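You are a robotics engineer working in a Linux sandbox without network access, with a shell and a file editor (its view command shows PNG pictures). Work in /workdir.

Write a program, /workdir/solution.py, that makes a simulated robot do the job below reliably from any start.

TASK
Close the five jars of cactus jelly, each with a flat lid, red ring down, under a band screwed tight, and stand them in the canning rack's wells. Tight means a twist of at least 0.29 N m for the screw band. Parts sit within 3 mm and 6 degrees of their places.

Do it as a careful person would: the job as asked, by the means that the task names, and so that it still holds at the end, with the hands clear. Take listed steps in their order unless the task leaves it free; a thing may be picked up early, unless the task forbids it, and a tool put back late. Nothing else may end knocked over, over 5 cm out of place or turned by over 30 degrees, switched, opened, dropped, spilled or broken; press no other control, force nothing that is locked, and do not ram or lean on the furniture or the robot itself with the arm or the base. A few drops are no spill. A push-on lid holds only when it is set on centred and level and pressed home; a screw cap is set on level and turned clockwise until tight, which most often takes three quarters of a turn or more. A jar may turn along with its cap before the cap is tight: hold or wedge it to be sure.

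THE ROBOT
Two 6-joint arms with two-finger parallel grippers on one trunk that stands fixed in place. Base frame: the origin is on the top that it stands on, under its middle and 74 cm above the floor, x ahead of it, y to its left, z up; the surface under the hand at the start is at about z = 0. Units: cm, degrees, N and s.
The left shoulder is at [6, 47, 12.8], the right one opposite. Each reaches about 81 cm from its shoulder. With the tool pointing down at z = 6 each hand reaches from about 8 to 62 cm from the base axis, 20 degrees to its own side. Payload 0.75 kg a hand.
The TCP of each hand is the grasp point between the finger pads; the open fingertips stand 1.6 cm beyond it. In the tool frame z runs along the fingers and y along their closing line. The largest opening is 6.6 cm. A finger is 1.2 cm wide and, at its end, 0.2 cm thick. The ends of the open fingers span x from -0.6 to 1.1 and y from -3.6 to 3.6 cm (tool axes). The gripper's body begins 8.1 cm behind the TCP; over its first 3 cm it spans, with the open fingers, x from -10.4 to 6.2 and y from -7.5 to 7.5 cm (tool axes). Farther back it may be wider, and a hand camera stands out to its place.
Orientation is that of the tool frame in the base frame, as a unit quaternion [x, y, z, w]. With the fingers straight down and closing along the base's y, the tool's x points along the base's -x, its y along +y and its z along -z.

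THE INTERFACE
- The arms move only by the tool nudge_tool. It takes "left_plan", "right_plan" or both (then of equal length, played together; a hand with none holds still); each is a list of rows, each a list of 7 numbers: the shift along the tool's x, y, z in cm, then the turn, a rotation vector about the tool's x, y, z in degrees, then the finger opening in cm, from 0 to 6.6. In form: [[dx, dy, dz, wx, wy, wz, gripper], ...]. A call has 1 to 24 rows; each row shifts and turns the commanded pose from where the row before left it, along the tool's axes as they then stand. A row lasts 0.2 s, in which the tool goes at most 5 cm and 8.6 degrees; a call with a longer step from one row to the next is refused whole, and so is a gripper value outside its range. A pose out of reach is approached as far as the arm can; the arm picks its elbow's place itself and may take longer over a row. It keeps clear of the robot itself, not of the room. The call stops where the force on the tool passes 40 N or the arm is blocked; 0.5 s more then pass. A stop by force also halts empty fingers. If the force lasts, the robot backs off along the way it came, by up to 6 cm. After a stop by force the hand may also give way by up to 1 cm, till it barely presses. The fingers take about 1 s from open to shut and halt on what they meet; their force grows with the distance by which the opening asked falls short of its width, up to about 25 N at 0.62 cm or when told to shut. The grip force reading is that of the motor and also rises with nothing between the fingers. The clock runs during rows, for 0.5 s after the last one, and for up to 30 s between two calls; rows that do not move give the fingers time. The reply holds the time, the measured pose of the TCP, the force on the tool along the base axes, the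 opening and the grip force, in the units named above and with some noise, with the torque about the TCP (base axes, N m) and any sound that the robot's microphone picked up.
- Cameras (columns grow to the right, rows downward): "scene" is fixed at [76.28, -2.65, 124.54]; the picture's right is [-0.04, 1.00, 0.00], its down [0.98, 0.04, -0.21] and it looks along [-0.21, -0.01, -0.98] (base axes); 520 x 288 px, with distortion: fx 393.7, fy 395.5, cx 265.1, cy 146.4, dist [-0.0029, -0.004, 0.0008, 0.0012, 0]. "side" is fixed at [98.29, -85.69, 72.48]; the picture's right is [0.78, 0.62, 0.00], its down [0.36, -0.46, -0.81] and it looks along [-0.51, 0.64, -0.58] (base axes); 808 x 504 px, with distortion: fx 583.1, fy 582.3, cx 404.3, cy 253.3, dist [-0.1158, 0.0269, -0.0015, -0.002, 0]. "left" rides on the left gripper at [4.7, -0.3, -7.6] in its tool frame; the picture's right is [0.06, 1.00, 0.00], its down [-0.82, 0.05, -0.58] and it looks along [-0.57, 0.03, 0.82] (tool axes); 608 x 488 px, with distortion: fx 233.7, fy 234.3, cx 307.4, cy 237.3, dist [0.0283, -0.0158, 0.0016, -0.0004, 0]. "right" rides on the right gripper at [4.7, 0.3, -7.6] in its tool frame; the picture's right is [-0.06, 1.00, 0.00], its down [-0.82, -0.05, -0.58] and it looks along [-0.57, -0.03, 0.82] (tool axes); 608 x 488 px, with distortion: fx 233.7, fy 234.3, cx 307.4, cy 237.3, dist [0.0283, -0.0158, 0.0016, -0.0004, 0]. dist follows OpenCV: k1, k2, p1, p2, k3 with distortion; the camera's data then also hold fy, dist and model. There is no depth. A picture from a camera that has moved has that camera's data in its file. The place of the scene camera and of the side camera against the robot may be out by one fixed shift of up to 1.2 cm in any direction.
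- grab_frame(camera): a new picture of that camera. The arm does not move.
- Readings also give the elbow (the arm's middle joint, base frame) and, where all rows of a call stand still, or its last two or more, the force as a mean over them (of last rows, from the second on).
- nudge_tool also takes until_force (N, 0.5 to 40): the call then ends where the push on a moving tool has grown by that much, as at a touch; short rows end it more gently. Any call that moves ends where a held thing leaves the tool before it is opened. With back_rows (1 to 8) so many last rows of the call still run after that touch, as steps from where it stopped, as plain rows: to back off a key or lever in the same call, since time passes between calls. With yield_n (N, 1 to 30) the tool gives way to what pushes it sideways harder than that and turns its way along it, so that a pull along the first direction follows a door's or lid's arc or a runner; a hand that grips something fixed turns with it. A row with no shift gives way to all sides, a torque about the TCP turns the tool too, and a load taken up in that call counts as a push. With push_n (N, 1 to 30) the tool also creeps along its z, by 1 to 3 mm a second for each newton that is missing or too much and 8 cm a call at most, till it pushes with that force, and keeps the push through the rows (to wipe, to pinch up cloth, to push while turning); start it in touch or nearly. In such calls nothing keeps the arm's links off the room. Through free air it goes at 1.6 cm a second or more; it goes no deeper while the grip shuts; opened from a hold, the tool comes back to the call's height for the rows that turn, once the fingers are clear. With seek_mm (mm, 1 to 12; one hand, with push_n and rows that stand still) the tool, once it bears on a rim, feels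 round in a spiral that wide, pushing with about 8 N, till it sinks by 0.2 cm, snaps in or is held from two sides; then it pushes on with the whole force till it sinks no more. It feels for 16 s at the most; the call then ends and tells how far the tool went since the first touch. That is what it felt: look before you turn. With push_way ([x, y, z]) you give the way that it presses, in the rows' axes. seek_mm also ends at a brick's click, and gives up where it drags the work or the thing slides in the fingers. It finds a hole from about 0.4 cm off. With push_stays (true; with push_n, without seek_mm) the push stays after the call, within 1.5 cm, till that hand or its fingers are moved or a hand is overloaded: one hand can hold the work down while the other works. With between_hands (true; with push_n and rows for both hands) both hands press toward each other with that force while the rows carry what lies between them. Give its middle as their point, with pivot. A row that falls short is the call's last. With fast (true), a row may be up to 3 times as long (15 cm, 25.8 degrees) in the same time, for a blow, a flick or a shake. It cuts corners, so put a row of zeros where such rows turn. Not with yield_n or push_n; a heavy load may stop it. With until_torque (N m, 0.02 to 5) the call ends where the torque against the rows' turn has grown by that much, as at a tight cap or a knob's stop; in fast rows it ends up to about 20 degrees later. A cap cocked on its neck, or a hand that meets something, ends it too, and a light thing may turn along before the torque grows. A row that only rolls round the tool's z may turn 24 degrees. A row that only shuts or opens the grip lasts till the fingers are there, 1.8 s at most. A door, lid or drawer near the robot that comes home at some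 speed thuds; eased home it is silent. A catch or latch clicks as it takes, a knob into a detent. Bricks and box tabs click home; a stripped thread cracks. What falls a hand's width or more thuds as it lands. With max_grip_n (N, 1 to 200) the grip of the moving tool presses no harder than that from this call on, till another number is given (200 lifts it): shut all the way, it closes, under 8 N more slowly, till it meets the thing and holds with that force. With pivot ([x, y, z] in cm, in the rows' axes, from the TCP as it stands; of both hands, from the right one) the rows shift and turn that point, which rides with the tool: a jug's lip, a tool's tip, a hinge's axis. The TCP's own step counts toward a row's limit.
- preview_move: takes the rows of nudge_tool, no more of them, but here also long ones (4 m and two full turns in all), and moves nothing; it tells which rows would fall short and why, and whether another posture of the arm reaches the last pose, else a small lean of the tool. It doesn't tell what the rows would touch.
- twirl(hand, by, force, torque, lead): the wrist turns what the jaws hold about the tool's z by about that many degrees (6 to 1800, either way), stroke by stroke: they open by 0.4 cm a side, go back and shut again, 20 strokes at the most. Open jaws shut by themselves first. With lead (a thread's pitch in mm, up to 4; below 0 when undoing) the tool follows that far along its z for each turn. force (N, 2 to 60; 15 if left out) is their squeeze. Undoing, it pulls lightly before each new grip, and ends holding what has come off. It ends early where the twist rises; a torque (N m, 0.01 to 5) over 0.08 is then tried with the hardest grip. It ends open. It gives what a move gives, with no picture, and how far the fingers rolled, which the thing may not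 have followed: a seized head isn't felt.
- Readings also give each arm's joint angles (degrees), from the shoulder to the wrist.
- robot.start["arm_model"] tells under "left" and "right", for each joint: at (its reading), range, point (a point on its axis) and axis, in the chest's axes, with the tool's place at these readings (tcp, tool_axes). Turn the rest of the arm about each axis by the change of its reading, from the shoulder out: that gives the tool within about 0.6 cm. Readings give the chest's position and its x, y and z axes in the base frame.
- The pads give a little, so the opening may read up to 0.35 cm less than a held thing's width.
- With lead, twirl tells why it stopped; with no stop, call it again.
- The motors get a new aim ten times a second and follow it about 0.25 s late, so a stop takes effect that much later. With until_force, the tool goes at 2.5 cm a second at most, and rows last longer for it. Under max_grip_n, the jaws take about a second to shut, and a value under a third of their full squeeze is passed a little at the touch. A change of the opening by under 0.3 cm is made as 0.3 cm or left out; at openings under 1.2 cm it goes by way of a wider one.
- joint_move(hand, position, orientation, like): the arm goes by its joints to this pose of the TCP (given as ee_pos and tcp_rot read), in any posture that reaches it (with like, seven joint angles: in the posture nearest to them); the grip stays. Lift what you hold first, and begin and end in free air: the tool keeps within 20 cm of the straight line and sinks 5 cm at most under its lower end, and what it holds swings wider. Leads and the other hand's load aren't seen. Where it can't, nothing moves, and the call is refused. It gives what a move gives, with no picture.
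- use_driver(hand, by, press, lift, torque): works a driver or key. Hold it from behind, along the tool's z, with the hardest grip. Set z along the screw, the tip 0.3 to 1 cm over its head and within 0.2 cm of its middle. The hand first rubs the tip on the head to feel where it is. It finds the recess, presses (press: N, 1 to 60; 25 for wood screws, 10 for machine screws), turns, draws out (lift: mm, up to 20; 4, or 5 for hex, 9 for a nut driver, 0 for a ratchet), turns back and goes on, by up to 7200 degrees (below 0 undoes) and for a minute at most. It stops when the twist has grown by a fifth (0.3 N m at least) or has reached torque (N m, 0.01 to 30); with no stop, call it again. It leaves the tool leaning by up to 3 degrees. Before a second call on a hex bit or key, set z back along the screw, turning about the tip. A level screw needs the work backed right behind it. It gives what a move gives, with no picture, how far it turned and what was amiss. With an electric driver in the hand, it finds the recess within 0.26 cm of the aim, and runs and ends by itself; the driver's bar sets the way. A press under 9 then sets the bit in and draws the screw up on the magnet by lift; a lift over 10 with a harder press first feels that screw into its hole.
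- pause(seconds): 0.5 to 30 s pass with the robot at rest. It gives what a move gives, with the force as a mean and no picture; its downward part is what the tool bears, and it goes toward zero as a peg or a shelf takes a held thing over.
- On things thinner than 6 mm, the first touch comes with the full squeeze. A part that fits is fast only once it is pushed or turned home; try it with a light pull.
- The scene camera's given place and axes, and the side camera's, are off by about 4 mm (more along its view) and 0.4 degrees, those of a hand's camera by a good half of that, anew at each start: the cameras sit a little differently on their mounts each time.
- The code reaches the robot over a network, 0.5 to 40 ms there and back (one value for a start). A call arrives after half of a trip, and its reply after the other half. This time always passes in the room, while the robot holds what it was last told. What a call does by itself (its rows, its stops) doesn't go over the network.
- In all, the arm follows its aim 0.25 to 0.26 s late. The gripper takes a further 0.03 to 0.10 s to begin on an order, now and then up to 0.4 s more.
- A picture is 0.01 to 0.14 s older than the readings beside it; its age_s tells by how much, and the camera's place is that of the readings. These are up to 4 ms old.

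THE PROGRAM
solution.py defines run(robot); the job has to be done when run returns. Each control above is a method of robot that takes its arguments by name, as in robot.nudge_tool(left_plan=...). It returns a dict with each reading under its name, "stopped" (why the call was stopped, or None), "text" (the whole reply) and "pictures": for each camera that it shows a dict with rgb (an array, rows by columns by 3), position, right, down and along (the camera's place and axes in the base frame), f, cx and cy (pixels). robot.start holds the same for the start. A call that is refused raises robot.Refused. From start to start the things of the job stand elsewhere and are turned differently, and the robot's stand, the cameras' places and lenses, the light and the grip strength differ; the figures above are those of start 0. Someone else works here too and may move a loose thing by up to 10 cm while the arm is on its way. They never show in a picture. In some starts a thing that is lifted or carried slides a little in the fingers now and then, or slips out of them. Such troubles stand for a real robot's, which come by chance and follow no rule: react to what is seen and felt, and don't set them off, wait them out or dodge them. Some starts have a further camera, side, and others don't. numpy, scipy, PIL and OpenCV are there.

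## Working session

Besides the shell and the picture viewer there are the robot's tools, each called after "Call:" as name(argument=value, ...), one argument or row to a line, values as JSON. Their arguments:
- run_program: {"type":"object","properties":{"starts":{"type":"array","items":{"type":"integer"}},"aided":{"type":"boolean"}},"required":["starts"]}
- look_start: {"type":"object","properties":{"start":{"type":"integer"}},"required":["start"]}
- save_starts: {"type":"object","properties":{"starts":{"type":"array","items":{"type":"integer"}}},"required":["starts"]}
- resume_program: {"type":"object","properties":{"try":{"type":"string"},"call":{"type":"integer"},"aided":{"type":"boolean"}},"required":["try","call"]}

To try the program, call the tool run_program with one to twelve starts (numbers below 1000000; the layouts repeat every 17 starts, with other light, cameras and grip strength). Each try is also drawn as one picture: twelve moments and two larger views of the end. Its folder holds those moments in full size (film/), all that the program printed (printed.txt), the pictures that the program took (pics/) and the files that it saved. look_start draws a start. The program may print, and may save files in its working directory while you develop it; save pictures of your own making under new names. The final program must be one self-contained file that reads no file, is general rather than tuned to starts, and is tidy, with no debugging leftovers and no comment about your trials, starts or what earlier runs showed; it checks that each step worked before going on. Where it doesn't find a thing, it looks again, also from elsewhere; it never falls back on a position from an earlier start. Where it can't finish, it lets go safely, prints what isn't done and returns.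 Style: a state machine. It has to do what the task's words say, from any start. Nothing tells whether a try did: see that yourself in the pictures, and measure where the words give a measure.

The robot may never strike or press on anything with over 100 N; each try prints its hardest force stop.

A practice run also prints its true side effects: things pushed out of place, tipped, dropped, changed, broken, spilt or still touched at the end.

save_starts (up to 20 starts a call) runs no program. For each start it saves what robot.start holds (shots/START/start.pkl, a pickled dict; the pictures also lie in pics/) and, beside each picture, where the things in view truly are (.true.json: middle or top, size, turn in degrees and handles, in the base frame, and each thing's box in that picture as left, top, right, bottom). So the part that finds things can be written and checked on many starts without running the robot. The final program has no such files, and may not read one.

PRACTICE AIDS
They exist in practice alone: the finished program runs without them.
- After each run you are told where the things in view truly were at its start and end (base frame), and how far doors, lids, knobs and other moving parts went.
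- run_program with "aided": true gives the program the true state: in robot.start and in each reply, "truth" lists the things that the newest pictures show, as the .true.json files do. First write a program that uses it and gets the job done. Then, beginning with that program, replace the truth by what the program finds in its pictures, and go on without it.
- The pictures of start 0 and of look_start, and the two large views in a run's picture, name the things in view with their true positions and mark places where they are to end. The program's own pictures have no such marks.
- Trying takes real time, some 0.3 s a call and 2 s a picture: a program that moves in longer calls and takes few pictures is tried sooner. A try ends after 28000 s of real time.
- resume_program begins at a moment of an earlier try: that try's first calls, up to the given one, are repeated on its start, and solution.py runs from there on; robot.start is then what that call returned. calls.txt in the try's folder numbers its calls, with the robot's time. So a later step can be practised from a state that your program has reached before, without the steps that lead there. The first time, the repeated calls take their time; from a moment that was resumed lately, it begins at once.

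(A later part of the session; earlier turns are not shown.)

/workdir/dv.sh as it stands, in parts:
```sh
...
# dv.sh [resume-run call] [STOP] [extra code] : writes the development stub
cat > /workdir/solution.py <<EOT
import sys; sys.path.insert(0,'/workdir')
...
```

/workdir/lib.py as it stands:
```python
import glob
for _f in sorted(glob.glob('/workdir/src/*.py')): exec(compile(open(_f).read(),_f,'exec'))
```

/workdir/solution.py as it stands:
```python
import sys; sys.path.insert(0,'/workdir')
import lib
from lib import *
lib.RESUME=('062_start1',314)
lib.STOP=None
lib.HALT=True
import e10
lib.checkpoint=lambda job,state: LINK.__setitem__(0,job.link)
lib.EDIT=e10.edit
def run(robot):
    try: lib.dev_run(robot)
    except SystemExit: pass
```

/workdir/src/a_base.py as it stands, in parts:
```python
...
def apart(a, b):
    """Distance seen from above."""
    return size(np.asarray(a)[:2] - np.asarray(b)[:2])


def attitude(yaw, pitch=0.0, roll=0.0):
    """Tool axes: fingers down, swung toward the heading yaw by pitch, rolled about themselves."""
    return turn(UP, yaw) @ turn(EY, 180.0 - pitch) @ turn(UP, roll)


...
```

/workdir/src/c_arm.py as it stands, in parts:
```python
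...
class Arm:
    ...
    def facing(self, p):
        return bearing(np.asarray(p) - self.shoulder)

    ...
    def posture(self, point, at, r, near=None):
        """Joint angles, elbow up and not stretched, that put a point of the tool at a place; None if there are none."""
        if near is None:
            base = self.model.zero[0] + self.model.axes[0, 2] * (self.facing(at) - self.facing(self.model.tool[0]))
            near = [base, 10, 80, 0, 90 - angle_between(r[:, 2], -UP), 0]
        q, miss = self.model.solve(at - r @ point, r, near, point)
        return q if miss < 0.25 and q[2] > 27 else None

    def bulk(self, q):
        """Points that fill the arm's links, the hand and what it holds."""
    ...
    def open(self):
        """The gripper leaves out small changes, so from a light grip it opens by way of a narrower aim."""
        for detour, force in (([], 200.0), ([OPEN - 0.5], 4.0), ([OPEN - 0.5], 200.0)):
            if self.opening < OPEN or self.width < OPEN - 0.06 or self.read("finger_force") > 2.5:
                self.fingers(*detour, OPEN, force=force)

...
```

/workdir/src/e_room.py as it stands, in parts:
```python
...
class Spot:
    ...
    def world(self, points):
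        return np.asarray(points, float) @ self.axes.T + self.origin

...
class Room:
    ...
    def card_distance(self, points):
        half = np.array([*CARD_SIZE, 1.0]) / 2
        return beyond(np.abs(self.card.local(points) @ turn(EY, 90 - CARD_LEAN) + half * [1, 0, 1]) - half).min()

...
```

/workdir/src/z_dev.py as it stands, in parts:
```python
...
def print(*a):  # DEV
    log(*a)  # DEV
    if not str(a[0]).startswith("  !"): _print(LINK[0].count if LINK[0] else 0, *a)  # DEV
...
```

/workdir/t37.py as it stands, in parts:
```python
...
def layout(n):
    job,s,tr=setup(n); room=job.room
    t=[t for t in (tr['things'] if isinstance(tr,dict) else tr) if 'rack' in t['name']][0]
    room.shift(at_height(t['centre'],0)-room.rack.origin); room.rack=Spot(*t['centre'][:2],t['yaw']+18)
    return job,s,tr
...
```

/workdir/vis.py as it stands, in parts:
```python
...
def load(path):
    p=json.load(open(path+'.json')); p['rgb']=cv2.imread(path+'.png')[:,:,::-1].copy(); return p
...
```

```bash
cd /workdir && cat src/d_find.py src/e_room.py src/z_dev.py; cat e10.py; cat ed.py
```

```text
# ---------------------------------------------------------------- finding the parts

USUAL_TOP = {"lid": 2.58, "band": 2.65, "jar": 10.6}


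def kind_by_colour(shot, centre, normal=UP):
    red, _, grey = colour_shares(shot, centre, normal, [0.6, 1.4, 2.1])
    _, gold_rim, grey_rim = colour_shares(shot, centre, normal, [3.0, 3.2, 3.4])
    if gold_rim > 0.35:
        return "band"
    if red > 0.15:
        return "jar"
    return "lid" if min(grey, grey_rim) > 0.5 else None


def parts_in(shot, kinds, height, rough=False):
    """The parts of these kinds that a picture shows with their tops near a height. Rough, while its tilt is unknown."""
    found = []
    for centre, score in zip(*round_things(shot, height, 36)):
        kind, distance = kind_by_colour(shot, centre), size(centre - shot.origin)
        if score > 0.45 and kind in kinds:
            part = locate(shot, kind, centre, UP, 1.0, 0.1 * distance if rough else 1.6, 8.0)
            part = part if rough or distance > 30 else locate_tilted(shot, part)
            if part.quality > 0.35 and part.shown > 0.4:
                found.append(part)
    return found


def on_plane(shot, point, height):
    """Where the line of sight through a point meets a level plane."""
    way = point - shot.origin
    return shot.origin + way * (height - shot.origin[2]) / way[2]


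def adjust(arm, shots, kinds):
    """Calibrates an arm by pictures of the parts as they lie."""
    places = {}
    for rough in (True, False):
        arm.model.sightings = []
        for shot in shots:
            arm.place(shot)
            for part in parts_in(shot, kinds, USUAL_TOP[kinds[0]], rough):
                at = on_plane(shot, part.centre, USUAL_TOP[part.kind])
                near = [key for key in places if key[0] == part.kind and apart(places[key], at) < 4.5]
                if part.shown > 0.6 and size(at - shot.origin) < (33 if rough else 38):
                    arm.note(shot, near[0] if near else (part.kind, at.tobytes()), USUAL_TOP[part.kind], part)
            if rough and arm.model.sightings:
                places = arm.model.calibrate()
    if len(arm.model.sightings) < 6:
        raise Trouble(f"the {arm.hand} camera sees too few parts to be calibrated")
    arm.model.calibrate()


# ---------------------------------------------------------------- the fixtures

CARD_SIZE, CARD_LEAN = (30.4, 42.0), 28.0
MAT_SIZE, MAT_TOP = (32.8, 40.2), 1.0
BOARD_SIZE = (33.0, 27.6)
RACK_RADIUS, RACK_FLOOR = 12.3, 0.8
WELLS, WELL_CIRCLE, WELL_HEIGHT = 5, 8.33, 3.65


class Spot:
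    """Where a fixture stands and how it is turned."""

    def __init__(self, x, y, yaw=0.0, quality=0.0):
        self.origin, self.yaw, self.axes, self.quality = np.array([x, y, 0.0]), yaw, turn(UP, yaw), quality

    def world(self, points):
        return np.asarray(points, float) @ self.axes.T + self.origin

    def local(self, points):
        return (np.asarray(points, float) - self.origin) @ self.axes

    def inside(self, point, extent):
        """How far a point lies inside the fixture's edge."""
        return float(np.min(np.array(extent) / 2 - np.abs(self.local(point)[:2])))


def frame_outline(length, width):
    """Points round a rectangle and the outward way at each."""
    run = np.linspace(-0.46, 0.46, 16)[:, None]
    sides = [(sign * a * depth / 2 + run * b * breadth, sign * a + 0 * run)
             for a, b, depth, breadth in ((EX, EY, length, width), (EY, EX, width, length)) for sign in (1, -1)]
    return np.vstack([side[0] for side in sides]), np.vstack([side[1] for side in sides])


def outline(name):
    if name == "rack":
        return RACK_RADIUS * spokes(UP, 48) + RACK_FLOOR * UP, spokes(UP, 48)
    if name == "card":
        points, outward = frame_outline(*CARD_SIZE)
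        lean, low = turn(EY, 90 - CARD_LEAN), points[:, 0] > -0.15 * CARD_SIZE[0]
        return (points[low] - CARD_SIZE[0] / 2 * EX) @ lean.T, outward[low] @ lean.T
    points, outward = frame_outline(*(MAT_SIZE if name == "mat" else BOARD_SIZE))
    return points + MAT_TOP * UP, outward


def fit_outline(shot, name, middle, spans):
    """Finds a pale fixture on the wooden top, by the step in colour round it; spans are x, y and turn."""
    points, outward = outline(name)
    r, g, b = np.moveaxis(cv2.GaussianBlur(shot.image, (0, 0), 0.8), 2, 0)
    warmth = np.where((r + g + b > 130) & (shot.clear > 0), (r - b + 2 * (r - g)) / (r + g + b + 30), np.nan)
    best, spans = np.array(middle, float), np.array(spans, float)
    for step in (1.2, 0.4, 0.15):
        steps = np.array([step, step, 2.5 * step])
        xs, ys, yaws = (at + gap * np.arange(-(span // gap), span // gap + 1) for at, span, gap in zip(best, spans, steps))
        places, found = np.array(list(itertools.product(xs, ys, [0.0])))[:, None], []
        for yaw in yaws:
            inner, outer = (shot.pick(warmth, shot.project(places + (points + side * (0.3 + step / 2) * outward) @ turn(UP, yaw).T))
                            for side in (-1, 1))
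            score = np.mean(np.tanh(np.nan_to_num(outer - inner) / 0.05), 1)
            found.append((score.max(), *places[score.argmax(), 0, :2], yaw))
        quality, *best = max(found)
        spans = np.minimum(spans, 1.5 * steps)
    return Spot(*best, quality)


def wells_of(rack):
    return [rack.world(WELL_CIRCLE * heading(72.0 * k) + WELL_HEIGHT * UP) for k in range(WELLS)]


def find_rack(shot, guess, span):
    """The rack's place by its plate, and its turn by its rings; of the five like turns, the nearest to the guess."""
    x, y = fit_outline(shot, "rack", (*guess.origin[:2], 0.0), (span, span, 0.0)).origin[:2]
    shifts = np.array(list(itertools.product(range(-6, 7, 2), repeat=2)))

    def rings_show(rack):
        drawn = [edge_pixels(shot, edge, well, UP, 40)[1:3] for well in wells_of(rack) for edge in EDGES["well"]]
        pixels, outward = np.concatenate(drawn, axis=1)
        strength = np.maximum(shot.edge_strength(pixels[:, None] + shifts, outward, GREY, 0, 1.4), 0)
        return np.sum(shot.shows(pixels[:, None] + shifts) * strength / (strength + 4), 0).max()

    return max((Spot(x, y, guess.yaw + yaw) for yaw in np.arange(-36, 36, 1.5)), key=rings_show)


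def wells_in(shot, rack, numbers=range(WELLS)):
    """The rings that a picture shows well, by their numbers."""
    seen = {k: locate(shot, "well", wells_of(rack)[k], UP, 0.8, 0.5, 1.0) for k in numbers}
    return {k: well for k, well in seen.items() if well.quality > 0.38 and well.shown > 0.5}


def rack_through(centres, weights, guess):
    """The rack whose wells lie nearest to these centres; a single well leaves its turn as guessed."""
    numbers = list(centres)
    given = np.array([centres[k][:2] for k in numbers])

    def misfit(x):
        gaps = (np.array(wells_of(Spot(*x)))[numbers, :2] - given) * np.array(weights)[:, None]
        return np.r_[gaps.ravel(), 0.02 * (x[2] - guess.yaw)]

    return Spot(*least_squares(misfit, [*guess.origin[:2], guess.yaw], loss="soft_l1", f_scale=0.06).x)


class Room:
    """The fixtures and the loose parts as they were last seen."""

    def __init__(self, scene):
        self.parts = []
        self.fit(scene)

    def fit(self, scene):
        self.card = fit_outline(scene, "card", (28, -5, 0), (14, 16, 24))
        self.mat = fit_outline(scene, "mat", (52, 28, 0), (14, 14, 15))
        self.board = fit_outline(scene, "board", (52, -40, 0), (14, 14, 15))
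        self.rack = fit_outline(scene, "rack", (50, -5, 0), (20, 20, 0))

    def floor(self, point):
        """The height of the surface under a point."""
        if max(self.mat.inside(point, MAT_SIZE), self.board.inside(point, BOARD_SIZE)) > 0:
            return MAT_TOP
        return RACK_FLOOR if apart(point, self.rack.origin) < RACK_RADIUS else 0.0

    def shift(self, by):
        self.card, self.mat, self.board, self.rack = (
            Spot(*(spot.origin + by)[:2], spot.yaw) for spot in (self.card, self.mat, self.board, self.rack))

    def card_distance(self, points):
        half = np.array([*CARD_SIZE, 1.0]) / 2
        return beyond(np.abs(self.card.local(points) @ turn(EY, 90 - CARD_LEAN) + half * [1, 0, 1]) - half).min()

    def distance(self, points, spare=()):
        """The least distance of these points from the card, the rack and the parts, but for the spared ones."""
        gaps = [self.card_distance(points)]
        gaps += [part.distance(points).min() for part in self.parts if part not in spare]
        if self.rack not in spare:
            gaps.append(Part("rack", at_height(self.rack.origin, BULK["rack"][1])).distance(points).min())
        return float(min(gaps))

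    def hide_card(self, shot):
        """Its drawings of bands and jars are not to be taken for parts."""
        points = self.card.world(box((-CARD_SIZE[0], 0), np.array([-0.5, 0.5]) * CARD_SIZE[1], (0, 0)) @ turn(EY, 90 - CARD_LEAN).T)
        ahead = points[unit(points - shot.origin) @ shot.axes[2] > 0.45]
        if len(ahead) > 2:
            shot.hide(ahead, 2)

    def of_kind(self, *kinds):
        return [part for part in self.parts if part.kind in kinds]

    def at(self, part):
        """What is now known to be in a part's place."""
        return next((known for known in self.of_kind(part.kind) if apart(known.centre, part.centre) < 3.5), part)

    def forget(self, *parts):
        self.parts = [part for part in self.parts if part not in parts]

    def learn(self, part):
        """Takes note of a part, in place of whatever was known to be there."""
        self.forget(*[known for known in self.parts if apart(known.centre + known.foot, part.centre + part.foot) < 2 * 3.5])
        self.parts.append(part)
        return part
import pickle, time, glob as _glob  # DEV
np.set_printoptions(precision=2, suppress=True, linewidth=200)  # DEV
RESUME, STOP, T0, LINK, SHOTS = None, None, time.time(), [None], []  # DEV
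NAMES = {"lid": "flat lid", "band": "screw band", "jar": "jelly jar", "closed jar": "screw band"}  # DEV
def log(*a):  # DEV
    with open("log.txt", "a") as f: _print(LINK[0].count if LINK[0] else 0, *a, file=f)  # DEV
import builtins; _print = builtins.print  # DEV
def print(*a):  # DEV
    log(*a)  # DEV
    if not str(a[0]).startswith("  !"): _print(LINK[0].count if LINK[0] else 0, *a)  # DEV
def keep(arm, shot):  # DEV
    SHOTS.append((arm.link.count, arm.hand, shot.origin, shot.axes, shot.tool, shot.q, arm.width, shot.focal, shot.middle, shot.dist, arm.held and (arm.held.kind, arm.held.centre, arm.held.normal)))  # DEV
    pickle.dump(SHOTS, open("shots.pkl", "wb"))  # DEV
def nearest_true(link, name, at):  # DEV
    return min([t for t in link.truth or [] if t["name"] == name], key=lambda t: size(np.array(t["centre"]) - at), default=None)  # DEV
def tell(job, tag, part, fresh=False):  # DEV
    text = ""  # DEV
    if fresh and job.link.truth: job.scene()  # DEV
    mid = part.centre - part.normal * {"lid": 0.18, "band": 0.83, "jar": 4.8, "closed jar": 0.83}[part.kind]  # DEV
    t = nearest_true(job.link, NAMES[part.kind], mid)  # DEV
    if t: text = "| true %s d %s tilt %s" % (t["centre"], mid - t["centre"], t["tilt"])  # DEV
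    log(tag, part.kind, part.centre, "lean %.1f q %.2f %.2f" % (part.lean, part.quality, part.shown), text)  # DEV
def angles(stroke):  # DEV
    link = stroke.arm.link  # DEV
    if not link.truth or not WATCH: return ""  # DEV
    link.call("grab_frame", camera="side" if "side" in WATCH else "scene")  # DEV
    j, b = nearest_true(link, "jelly jar", stroke.centre), nearest_true(link, "screw band", stroke.centre)  # DEV
    return "jar %s %s band %s %s" % (j["centre"], j["yaw"], b["centre"], b["yaw"])  # DEV
WATCH = ""  # DEV
def checkpoint(job, state):  # DEV
    LINK[0] = job.link  # DEV
    name = getattr(state, "func", state).__name__  # DEV
    log("==", name, "t %.0f real %.0f" % (job.link.reading["t"], time.time() - T0))  # DEV
    robot, reading = job.link.robot, job.link.reading  # DEV
    plays = [a.__dict__.pop("play", None) for a in (job.left, job.right)]  # DEV
    job.link.robot, job.link.reading = None, {k: v for k, v in reading.items() if k != "pictures"}  # DEV
    known = [a.known for a in (job.left, job.right)]  # DEV
    job.left.known = job.right.known = (None, None)  # DEV
    pickle.dump((job, state), open("state_%d.pkl" % job.link.count, "wb"))  # DEV
    job.link.robot, job.link.reading = robot, reading  # DEV
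    for a, play in zip((job.left, job.right), plays): a.__dict__.update({"play": play} if play else {})  # DEV
    if STOP and STOP(job, name): raise SystemExit  # DEV
def dev_run(robot):  # DEV
    if not RESUME: return run(robot)  # DEV
    job, state = pickle.load(open(sorted(_glob.glob("/workdir/runs/%s*/state_%d.pkl" % RESUME))[0], "rb"))  # DEV
    job.link.robot, job.link.truth = robot, robot.start.get("truth")  # DEV
    if EDIT: state = EDIT(job) or state  # DEV
    job.run(state)  # DEV
EDIT, HALT, PROBES = None, False, None  # DEV
def trace(job, arm, kind):  # DEV
    inner = arm.play  # DEV
    def play(rows, **options):  # DEV
        inner(rows, **options)  # DEV
        F, (p, r) = arm.read("contact_force"), arm.pose  # DEV
        job.link.call("grab_frame", camera=arm.hand)  # DEV
        t = nearest_true(job.link, NAMES[kind], p)  # DEV
        log("   ~ corner", p + r @ HEEL, "F", F, "w", arm.width, arm.read("finger_force"), "rows", len(rows), t and (t["centre"], t["tilt"]), [u["centre"] for u in job.link.truth if "rack" in u["name"]])  # DEV
    arm.play = play  # DEV
import lib
from lib import *
def spread(job):
    arm=job.left; arm.anchor=PAD; job.right.anchor=PAD
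    arm.open()
    top,shot=job.top_of_work(arm)
    lib.WATCH="side"
    def truth():
        job.link.call("grab_frame",camera="left")
        j,b,l=[nearest_true(job.link,n,top.centre) for n in ("jelly jar","screw band","flat lid")]
        return "jar %s %s band %s %s lid %s"%(j["centre"],j["yaw"],b["centre"],b["yaw"],l["yaw"])
    lib.angles=lambda s: "w %.2f %.1f "%(arm.width,arm.read("finger_force"))+truth()
    for press,grip in ((22,200),(28,200),(16,15)):
        s=Stroke(arm,top,[]); r=attitude(s.yaw,0,s.FIRST)
        arm.travel(PRESS_POINT,s.centre+3*UP,r,exact=0.15)
        band=locate(arm.look(),"band",s.centre,UP,1.0,0.5,3.0); s.centre=band.centre; top=band
        arm.fingers(4.4)
        arm.put(PRESS_POINT,s.centre+0.6*UP,step=0.8,exact=0.06)
        for k in range(3): s.centre=s.centre+0.6*UP; s.shift[2]=0; s.step(10,0.0); s.centre=s.centre-0.6*UP
        s.shift[:]=0; s.tilt[:]=0
        arm.put(PRESS_POINT,s.centre+0.6*UP,attitude(s.yaw,0,s.roll),step=0.8,exact=0.06)
        arm.put(PRESS_POINT,s.centre-0.25*UP,step=0.2,learn=False)
        s.step(0,8.0); s.step(0,press*0.7)
        arm.fingers(6.0,force=grip); log("spread",arm.width,arm.read("finger_force"),arm.read("contact_force"))
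        s.step(0,press)
        for k in range(9): s.step(8,press)
        arm.fingers(4.4); s.step(0,0.0)
        arm.put(PRESS_POINT,s.centre+3*UP,attitude(s.yaw,0,s.roll),step=1.0)
        arm.open()
def edit(job): return partial(spread,job)
class F:
    def __init__(s,p): s.p='/workdir/src/'+p; s.s=open(s.p).read()
    def rep(s,a,b):
        assert s.s.count(a)==1,(s.s.count(a),a); s.s=s.s.replace(a,b); return s
    def between(s,a,b,new):
        assert s.s.count(a)==1,(s.s.count(a),a); i=s.s.index(a); j=s.s.index(b,i); s.s=s.s[:i]+new+s.s[j:]; return s
    def __enter__(s): return s
    def __exit__(s,t,*a):
        if t is None: open(s.p,'w').write(s.s)
```

```bash
cd /workdir && cat > build.py <<'EOF'
"""Concatenates src into one self-contained file: python build.py [target]"""
import glob, sys, ast, re
target = sys.argv[1] if len(sys.argv) > 1 else '/workdir/solution.py'
text = ''
for f in sorted(glob.glob('/workdir/src/*.py')):
    if f.endswith('z_dev.py'): continue
    text += ''.join(l for l in open(f) if not l.rstrip().endswith('# DEV'))
    if not text.endswith('\n'): text += '\n'
text = re.sub(r'\n{4,}', '\n\n\n', text)
tree = ast.parse(text)
open(target, 'w').write(text)
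import builtins, collections
stores = collections.Counter(); loads = collections.Counter()
for n in ast.walk(tree):
    if isinstance(n, ast.Name): (loads if isinstance(n.ctx, ast.Load) else stores)[n.id] += 1
    elif isinstance(n, ast.Attribute): (loads if isinstance(n.ctx, ast.Load) else stores)['.' + n.attr] += 1
    elif isinstance(n, (ast.FunctionDef, ast.ClassDef)): stores['def ' + n.name] += 1
    elif isinstance(n, ast.arg): stores[n.arg] += 1
    elif isinstance(n, ast.alias): stores[(n.asname or n.name)] += 1
    elif isinstance(n, ast.ExceptHandler) and n.name: stores[n.name] += 1
for k in stores:
    name = k.replace('def ', '')
    if not loads[name] and not loads['.' + name] and name not in ('_', '__init__', 'run'): print('unused', k)
for k in loads:
    if k[0] != '.' and not stores[k] and not stores['def ' + k] and not hasattr(builtins, k): print('undefined', k)
for fn in ast.walk(tree):
    if isinstance(fn, ast.FunctionDef):
        s = {n.id for n in ast.walk(fn) if isinstance(n, ast.Name) and isinstance(n.ctx, ast.Store)} | {a.arg for a in fn.args.args}
        l = {n.id for n in ast.walk(fn) if isinstance(n, ast.Name) and isinstance(n.ctx, ast.Load)}
        if s - l - {'_', 'self'}: print('unused in', fn.name, s - l - {'_', 'self'})
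print(len(text.splitlines()), 'lines; longest', max(map(len, text.splitlines())))
EOF
python build.py w/built.py; cp -r src old/src_074; cat t39.py t37.py t35.py; python - <<'EOF'
import pickle
s=pickle.load(open('/workdir/shots/0/start.pkl','rb'))
print(s['arm_model']['left']['range'])
EOF
sed -n '/^9[0-9] /,/^11[0-9] /p' runs/074_start8/log.txt | head -20
```

```text
1857 lines; longest 175
import sys; sys.argv=['',5]
from t37 import *
import time, lib
lib.log=lambda *a: print(*a)
for n in range(17):
    job,s,tr=layout(n); room=job.room
    for t in (tr['things'] if isinstance(tr,dict) else tr):
        if t['name']=='jelly jar' and t['tilt']<20: room.parts.append(Part('jar',at_height(t['centre'],10.6)))
    room.forget(job.waiting_jars()[0])
    job.station=room.mat.world(np.array([3.8,3.8,1.0])-np.array([*MAT_SIZE,0])/2)
    t=time.time(); print('L%d'%n,end=' '); job.next_move(Part('closed jar',job.station+10.02*UP),None)
print(time.time()-t)
from t35 import *
d=float(sys.argv[1]); G=np.array([0.88+0.2*d,0,1.56-d])
def best(job,arm,foot,pitch,offs=(0,10,-10,20,-20)):
    out=[]
    for off in offs:
        r=attitude(arm.facing(foot)+off,pitch); drop=max((r@(G-[0.88,0,1.56]))[2],0)
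        qs=[arm.posture(G,foot+h*UP,r) for h in (8.4,10.02+drop+1.0)]
        if all(q is not None for q in qs): out.append((min(job.room.card_distance(arm.bulk(q)) for q in qs),off,qs[0]))
    return max(out,key=lambda o:min(o[0],3)-0.01*abs(o[1])) if out else None
def layout(n):
    job,s,tr=setup(n); room=job.room
    t=[t for t in (tr['things'] if isinstance(tr,dict) else tr) if 'rack' in t['name']][0]
    room.shift(at_height(t['centre'],0)-room.rack.origin); room.rack=Spot(*t['centre'][:2],t['yaw']+18)
    return job,s,tr
if __name__=='__main__':
  for n in range(17):
    job,s,tr=layout(n); room=job.room
    st=room.mat.world(np.array([3.8,3.8,1.0])-np.array([*MAT_SIZE,0])/2)
    st2=room.mat.world(np.array([8.8,3.8,1.0])-np.array([*MAT_SIZE,0])/2)
    for name,foot in [('st',st),('s5',st2)]+[('w%d'%k,at_height(w,0.8)) for k,w in enumerate(wells_of(room.rack))]:
        if apart(foot,job.right.shoulder)<64: continue
        line='L%-2d %s '%(n,name)
        for arm in job.arms:
            line+=' | %s %.0f '%(arm.hand[0],apart(foot,arm.shoulder))
            for pitch in (55,65,75,85):
                if arm is job.left and name[0]=='s': continue
                b=best(job,arm,foot,pitch); line+=' %11s'%('-' if b is None else '%.1f/%d/%d'%(min(b[0],9),b[1],b[2][4]))
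        print(line)
from ld import *
import sys
class R: pass
def setup(n):
    s=pickle.load(open('shots/%d/start.pkl'%n,'rb')); robot=R(); robot.start=s
    job=Job(robot)
    tr=json.load(open(glob.glob('shots/%d/pics/*scene*.true.json'%n)[0]))
    return job,s,tr
if __name__=='__main__':
  job,s,tr=setup(0); print([t for t in (tr['things'] if isinstance(tr,dict) else tr) if 'rack' in t['name']])
  job=job_of('062_start1',314); arm=job.right
  G=np.array([1.88,0,-3.44]); c=np.array([39.48,10.06,11.31]); r=attitude(arm.facing(c),55)
  for h in (4.5,0,-1.8):
    q=arm.posture(G,c+h*UP,r); print(q, job.room.card_distance(arm.bulk(q)))
  print(job.room.card.origin,job.room.card.yaw)
[[-175.0, 175.0], [-104.0, 70.0], [0.0, 0.0], [2.0, 178.0], [-175.0, 175.0], [-105.0, 126.0], [-175.0, 175.0]]
96 hold jar q 0.55 0.84 moved [ 0.22 -0.02  0.12] 0.8 w 6.56 31.4 ahead/up [0.42 1.62] True
96 hold jar [ 57.5  -29.53  13.03] lean 1.3 q 0.55 0.84 | true [57.1, -29.1, 8.3] d [ 0.31 -0.37 -0.07] tilt 1
96 == bring_jar t 169 real 264
101 hold jar q 0.60 0.84 moved [-0.02  0.07  0.  ] 0.6 w 6.56 31.6 ahead/up [0.45 1.63] True
101 hold jar [40.63  9.96 13.42] lean 0.9 q 0.60 0.84 | true [40.5, 10.3, 8.3] d [ 0.15 -0.41  0.32] tilt 1
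108 == inspect_station t 189 real 320
113 Trouble: the jar in work is not seen
```

```bash
cd /workdir && grep -h "hold jar q" runs/074_start*/log.txt runs/071*/log.txt 2>/dev/null | awk '{print $1,$5,$(NF-6),$(NF-5),$(NF-4),$(NF-3),$(NF-2),$(NF-1)}' | head -70; sed -n 95,110p runs/074_start8/calls.txt | cut -c1-160
```

```text
88 0.58 w 6.55 30.6 ahead/up [0.3 1.63]
93 0.56 w 6.55 30.6 ahead/up [0.3 1.61]
147 0.44 w 6.55 30.7 ahead/up [0.48 1.71]
147 0.44 w 6.55 30.7 ahead/up [0.48 1.71]
152 0.54 w 6.55 30.2 ahead/up [0.27 1.72]
441 0.59 w 6.5 28.9 ahead/up [0.95 1.88]
446 0.49 w 6.5 28.5 ahead/up [0.93 1.89]
123 0.55 w 6.54 30.8 ahead/up [0.74 1.61]
128 0.57 w 6.5 29.8 ahead/up [0.89 1.57]
533 0.65 w 6.54 30.9 ahead/up [0.23 1.55]
538 0.47 6.54 31.1 ahead/up [0.31 1.5 ]
711 0.55 w 6.5 29.6 ahead/up [0.33 1.69]
716 0.41 w 6.5 29.5 ahead/up [0.43 1.64]
716 0.41 w 6.5 29.5 ahead/up [0.43 1.64]
881 0.47 w 6.54 30.5 ahead/up [0.42 1.81]
886 0.51 w 6.54 31.1 ahead/up [0.46 1.79]
1070 0.54 w 6.5 29.4 ahead/up [0.91 1.74]
1075 0.61 w 6.5 29.8 ahead/up [0.91 1.73]
102 0.47 w 6.51 30.4 ahead/up [0.79 1.85]
107 0.40 w 6.51 30.5 ahead/up [0.34 2.06]
107 0.40 w 6.51 30.5 ahead/up [0.34 2.06]
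293 0.41 w 6.51 30.7 ahead/up [0.31 1.83]
293 0.41 w 6.51 30.7 ahead/up [0.31 1.83]
298 0.53 w 6.51 30.7 ahead/up [0.25 1.83]
453 0.34 w 6.55 31.4 ahead/up [0.3 1.65]
453 0.34 w 6.55 31.4 ahead/up [0.3 1.65]
458 0.38 w 6.55 31.3 ahead/up [0.47 1.27]
458 0.38 w 6.55 31.3 ahead/up [0.47 1.27]
832 0.19 w 6.49 29.2 ahead/up [0.89 2.08]
832 0.55 w 6.49 29.2 ahead/up [1.58 2.37]
881 0.50 w 6.53 31.7 ahead/up [0.75 1.98]
886 0.35 w 6.53 30.6 ahead/up [0.61 2.04]
886 0.35 w 6.53 30.6 ahead/up [0.61 2.04]
78 0.66 w 6.52 30.6 ahead/up [0.82 1.96]
83 0.64 w 6.52 30.7 ahead/up [0.82 1.96]
203 0.50 w 6.56 31.0 ahead/up [0.47 1.62]
208 0.51 w 6.5 30.2 ahead/up [0.57 1.59]
273 0.67 w 6.52 30.6 ahead/up [0.38 1.69]
278 0.58 w 6.52 31.3 ahead/up [0.39 1.68]
522 0.49 w 6.52 30.5 ahead/up [0.44 1.68]
527 0.50 w 6.52 30.7 ahead/up [0.47 1.64]
737 0.59 w 6.52 30.5 ahead/up [0.76 1.75]
742 0.54 w 6.48 30.0 ahead/up [1. 1.6]
86 0.57 w 6.52 30.2 ahead/up [0.34 1.71]
91 0.59 w 6.52 30.1 ahead/up [0.4 1.69]
188 0.59 w 6.52 30.2 ahead/up [0.61 1.63]
193 0.64 w 6.52 30.6 ahead/up [0.59 1.64]
259 0.64 6.55 30.8 ahead/up [0.81 1.5 ]
264 0.54 6.55 30.9 ahead/up [0.75 1.5 ]
327 0.57 w 6.52 30.4 ahead/up [0.73 1.63]
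332 0.55 6.52 30.2 ahead/up [0.65 1.7 ]
551 0.55 6.52 30.4 ahead/up [0.84 1.8 ]
556 0.58 w 6.52 30.3 ahead/up [0.71 1.78]
96 0.55 w 6.56 31.4 ahead/up [0.42 1.62]
101 0.60 w 6.56 31.6 ahead/up [0.45 1.63]
159 0.65 w 6.53 30.2 ahead/up [0.37 1.62]
164 0.65 w 6.53 30.5 ahead/up [0.35 1.62]
357 0.61 w 6.53 30.7 ahead/up [0.76 1.62]
362 0.67 w 6.53 30.7 ahead/up [0.77 1.61]
681 0.67 6.53 30.6 ahead/up [0.37 1.7 ]
686 0.47 w 6.53 30.7 ahead/up [0.26 1.73]
690 0.38 w 6.56 31.6 ahead/up [0.5 1.8]
690 0.38 w 6.56 31.6 ahead/up [0.5 1.8]
694 0.27 w 6.53 31.0 ahead/up [-0.12 1.99]
694 0.27 w 6.53 31.0 ahead/up [-0.12 1.99]
698 0.32 w 6.53 31.3 ahead/up [-0.06 1.96]
698 0.32 w 6.53 31.3 ahead/up [-0.06 1.96]
702 0.26 w 6.53 30.3 ahead/up [-0.35 2.15]
702 0.26 w 6.53 30.3 ahead/up [-0.35 2.15]
706 0.37 w 6.53 30.3 ahead/up [-0.24 1.73]
95 168.9 s nudge_tool
96 168.9 s grab_frame
97 171.0 s nudge_tool
98 174.6 s nudge_tool
99 178.1 s nudge_tool
100 179.8 s nudge_tool
101 179.9 s grab_frame
102 181.4 s nudge_tool
103 182.2 s nudge_tool
104 183.7 s nudge_tool
105 184.5 s nudge_tool
106 185.2 s nudge_tool
107 187.3 s nudge_tool
108 188.8 s nudge_tool
109 193.4 s nudge_tool
110 196.8 s nudge_tool
```

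```bash
cd /workdir && cat > t43.py <<'EOF'
import sys; sys.argv=['',5]
from t37 import *
for n in range(17):
    job,s,tr=layout(n); room=job.room; arm=job.right
    st=room.mat.world(np.array([3.8,3.8,1.0])-np.array([*MAT_SIZE,0])/2)
    line='L%-2d %s d %.1f'%(n,st[:2],apart(st,arm.shoulder))
    for sdepth in (2.2,):
        G=np.array([0.88+0.2*sdepth,0,1.56-sdepth])
        for pitch in (35,40,45,50,55):
            out=[]
            for off in YAWS:
                r=attitude(arm.facing(st)+off,pitch)
                qs=[arm.posture(G,st+h*UP,r) for h in (8.8,12)]
                if all(q is not None for q in qs): out.append((min(room.card_distance(arm.bulk(q)) for q in qs),off,min(q[4] for q in qs),min(q[2] for q in qs)))
            out=[o for o in out if o[2]>=14]
            b=max(out,key=lambda o:min(o[0],2.5)-0.01*abs(o[1])) if out else None
            line+=' | %d: %16s'%(pitch,'-' if b is None else '%.1f/%d/w%d/e%d'%b)
    print(line)
EOF
OMP_NUM_THREADS=1 python -u t43.py
```

```text
L0  [35.74 16.38] d 70.0 | 35:                - | 40:                - | 45:   1.5/10/w43/e34 | 50:   2.7/20/w40/e39 | 55:   2.4/10/w24/e53
L1  [39.47 10.37] d 66.4 | 35:  -0.2/20/w57/e32 | 40:  -0.1/10/w43/e48 | 45:    0.2/0/w32/e57 | 50:    0.7/0/w23/e64 | 55:    1.2/0/w14/e69
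L2  [42.24 10.31] d 67.8 | 35:                - | 40:   2.9/10/w46/e39 | 45:    2.6/0/w35/e50 | 50:    2.9/0/w25/e58 | 55:    3.2/0/w16/e64
L3  [35.54 15.84] d 69.4 | 35:                - | 40:                - | 45:   0.7/20/w47/e32 | 50:   1.7/30/w48/e34 | 55:   2.3/30/w43/e43
L4  [38.53 10.32] d 65.9 | 35:   -0.1/0/w50/e42 | 40:    1.0/0/w40/e52 | 45:   1.6/10/w33/e58 | 50:   2.0/10/w24/e65 | 55:   1.9/10/w15/e70
L5  [40.81 11.69] d 68.2 | 35:                - | 40:   -0.4/0/w46/e37 | 45:  -0.1/10/w38/e46 | 50:    0.6/0/w26/e56 | 55:    0.8/0/w17/e62
L6  [38.49 12.03] d 67.4 | 35:   -0.5/0/w55/e29 | 40:  -0.0/10/w45/e42 | 45:    1.0/0/w34/e52 | 50:   1.7/10/w27/e58 | 55:   2.1/10/w19/e65
L7  [39.29 10.76] d 66.7 | 35:  -0.3/10/w53/e35 | 40:    0.5/0/w42/e48 | 45:   1.6/10/w34/e55 | 50:   2.0/10/w26/e62 | 55:   2.3/20/w28/e64
L8  [40.44 10.28] d 66.9 | 35:  -0.4/10/w54/e33 | 40:    0.3/0/w42/e46 | 45:   1.1/10/w35/e54 | 50:    1.6/0/w23/e62 | 55:    1.8/0/w15/e68
L9  [33.86 17.76] d 70.5 | 35:                - | 40:                - | 45:   -0.5/0/w42/e31 | 50:   0.2/20/w41/e36 | 55:   1.0/30/w45/e35
L10 [38.92 12.02] d 67.6 | 35:   -0.4/0/w55/e27 | 40:  -0.2/20/w51/e36 | 45:    0.7/0/w34/e51 | 50:    1.2/0/w25/e59 | 55:    1.3/0/w16/e65
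L11 [41.46  8.69] d 66.0 | 35:   0.2/20/w56/e35 | 40:    0.9/0/w40/e51 | 45:    1.7/0/w31/e59 | 50:   2.4/30/w42/e55 | 55:   2.3/10/w16/e70
L12 [40.61  9.91] d 66.6 | 35:   2.9/10/w53/e35 | 40:    2.8/0/w41/e48 | 45:    3.3/0/w32/e56 | 50:    3.7/0/w23/e63 | 55:    3.9/0/w14/e69
L13 [40.46  9.29] d 66.0 | 35:    0.2/0/w50/e41 | 40:    1.3/0/w40/e51 | 45:    2.4/0/w31/e59 | 50:    2.7/0/w22/e65 | 55:   3.3/10/w16/e70
L14 [41.92  8.91] d 66.5 | 35:   -0.3/0/w51/e38 | 40:    0.7/0/w41/e49 | 45:    1.3/0/w32/e57 | 50:    1.8/0/w23/e64 | 55:    2.1/0/w14/e69
L15 [36.82 13.46] d 67.8 | 35:                - | 40:   1.1/20/w51/e33 | 45:   2.4/30/w51/e36 | 50:   2.7/10/w28/e56 | 55:   3.4/10/w20/e63
L16 [38.74  8.69] d 64.6 | 35:   2.5/30/w58/e40 | 40:    2.7/0/w37/e58 | 45:    3.1/0/w28/e65 | 50:    3.3/0/w19/e71 | 55:   4.4/20/w26/e72
```

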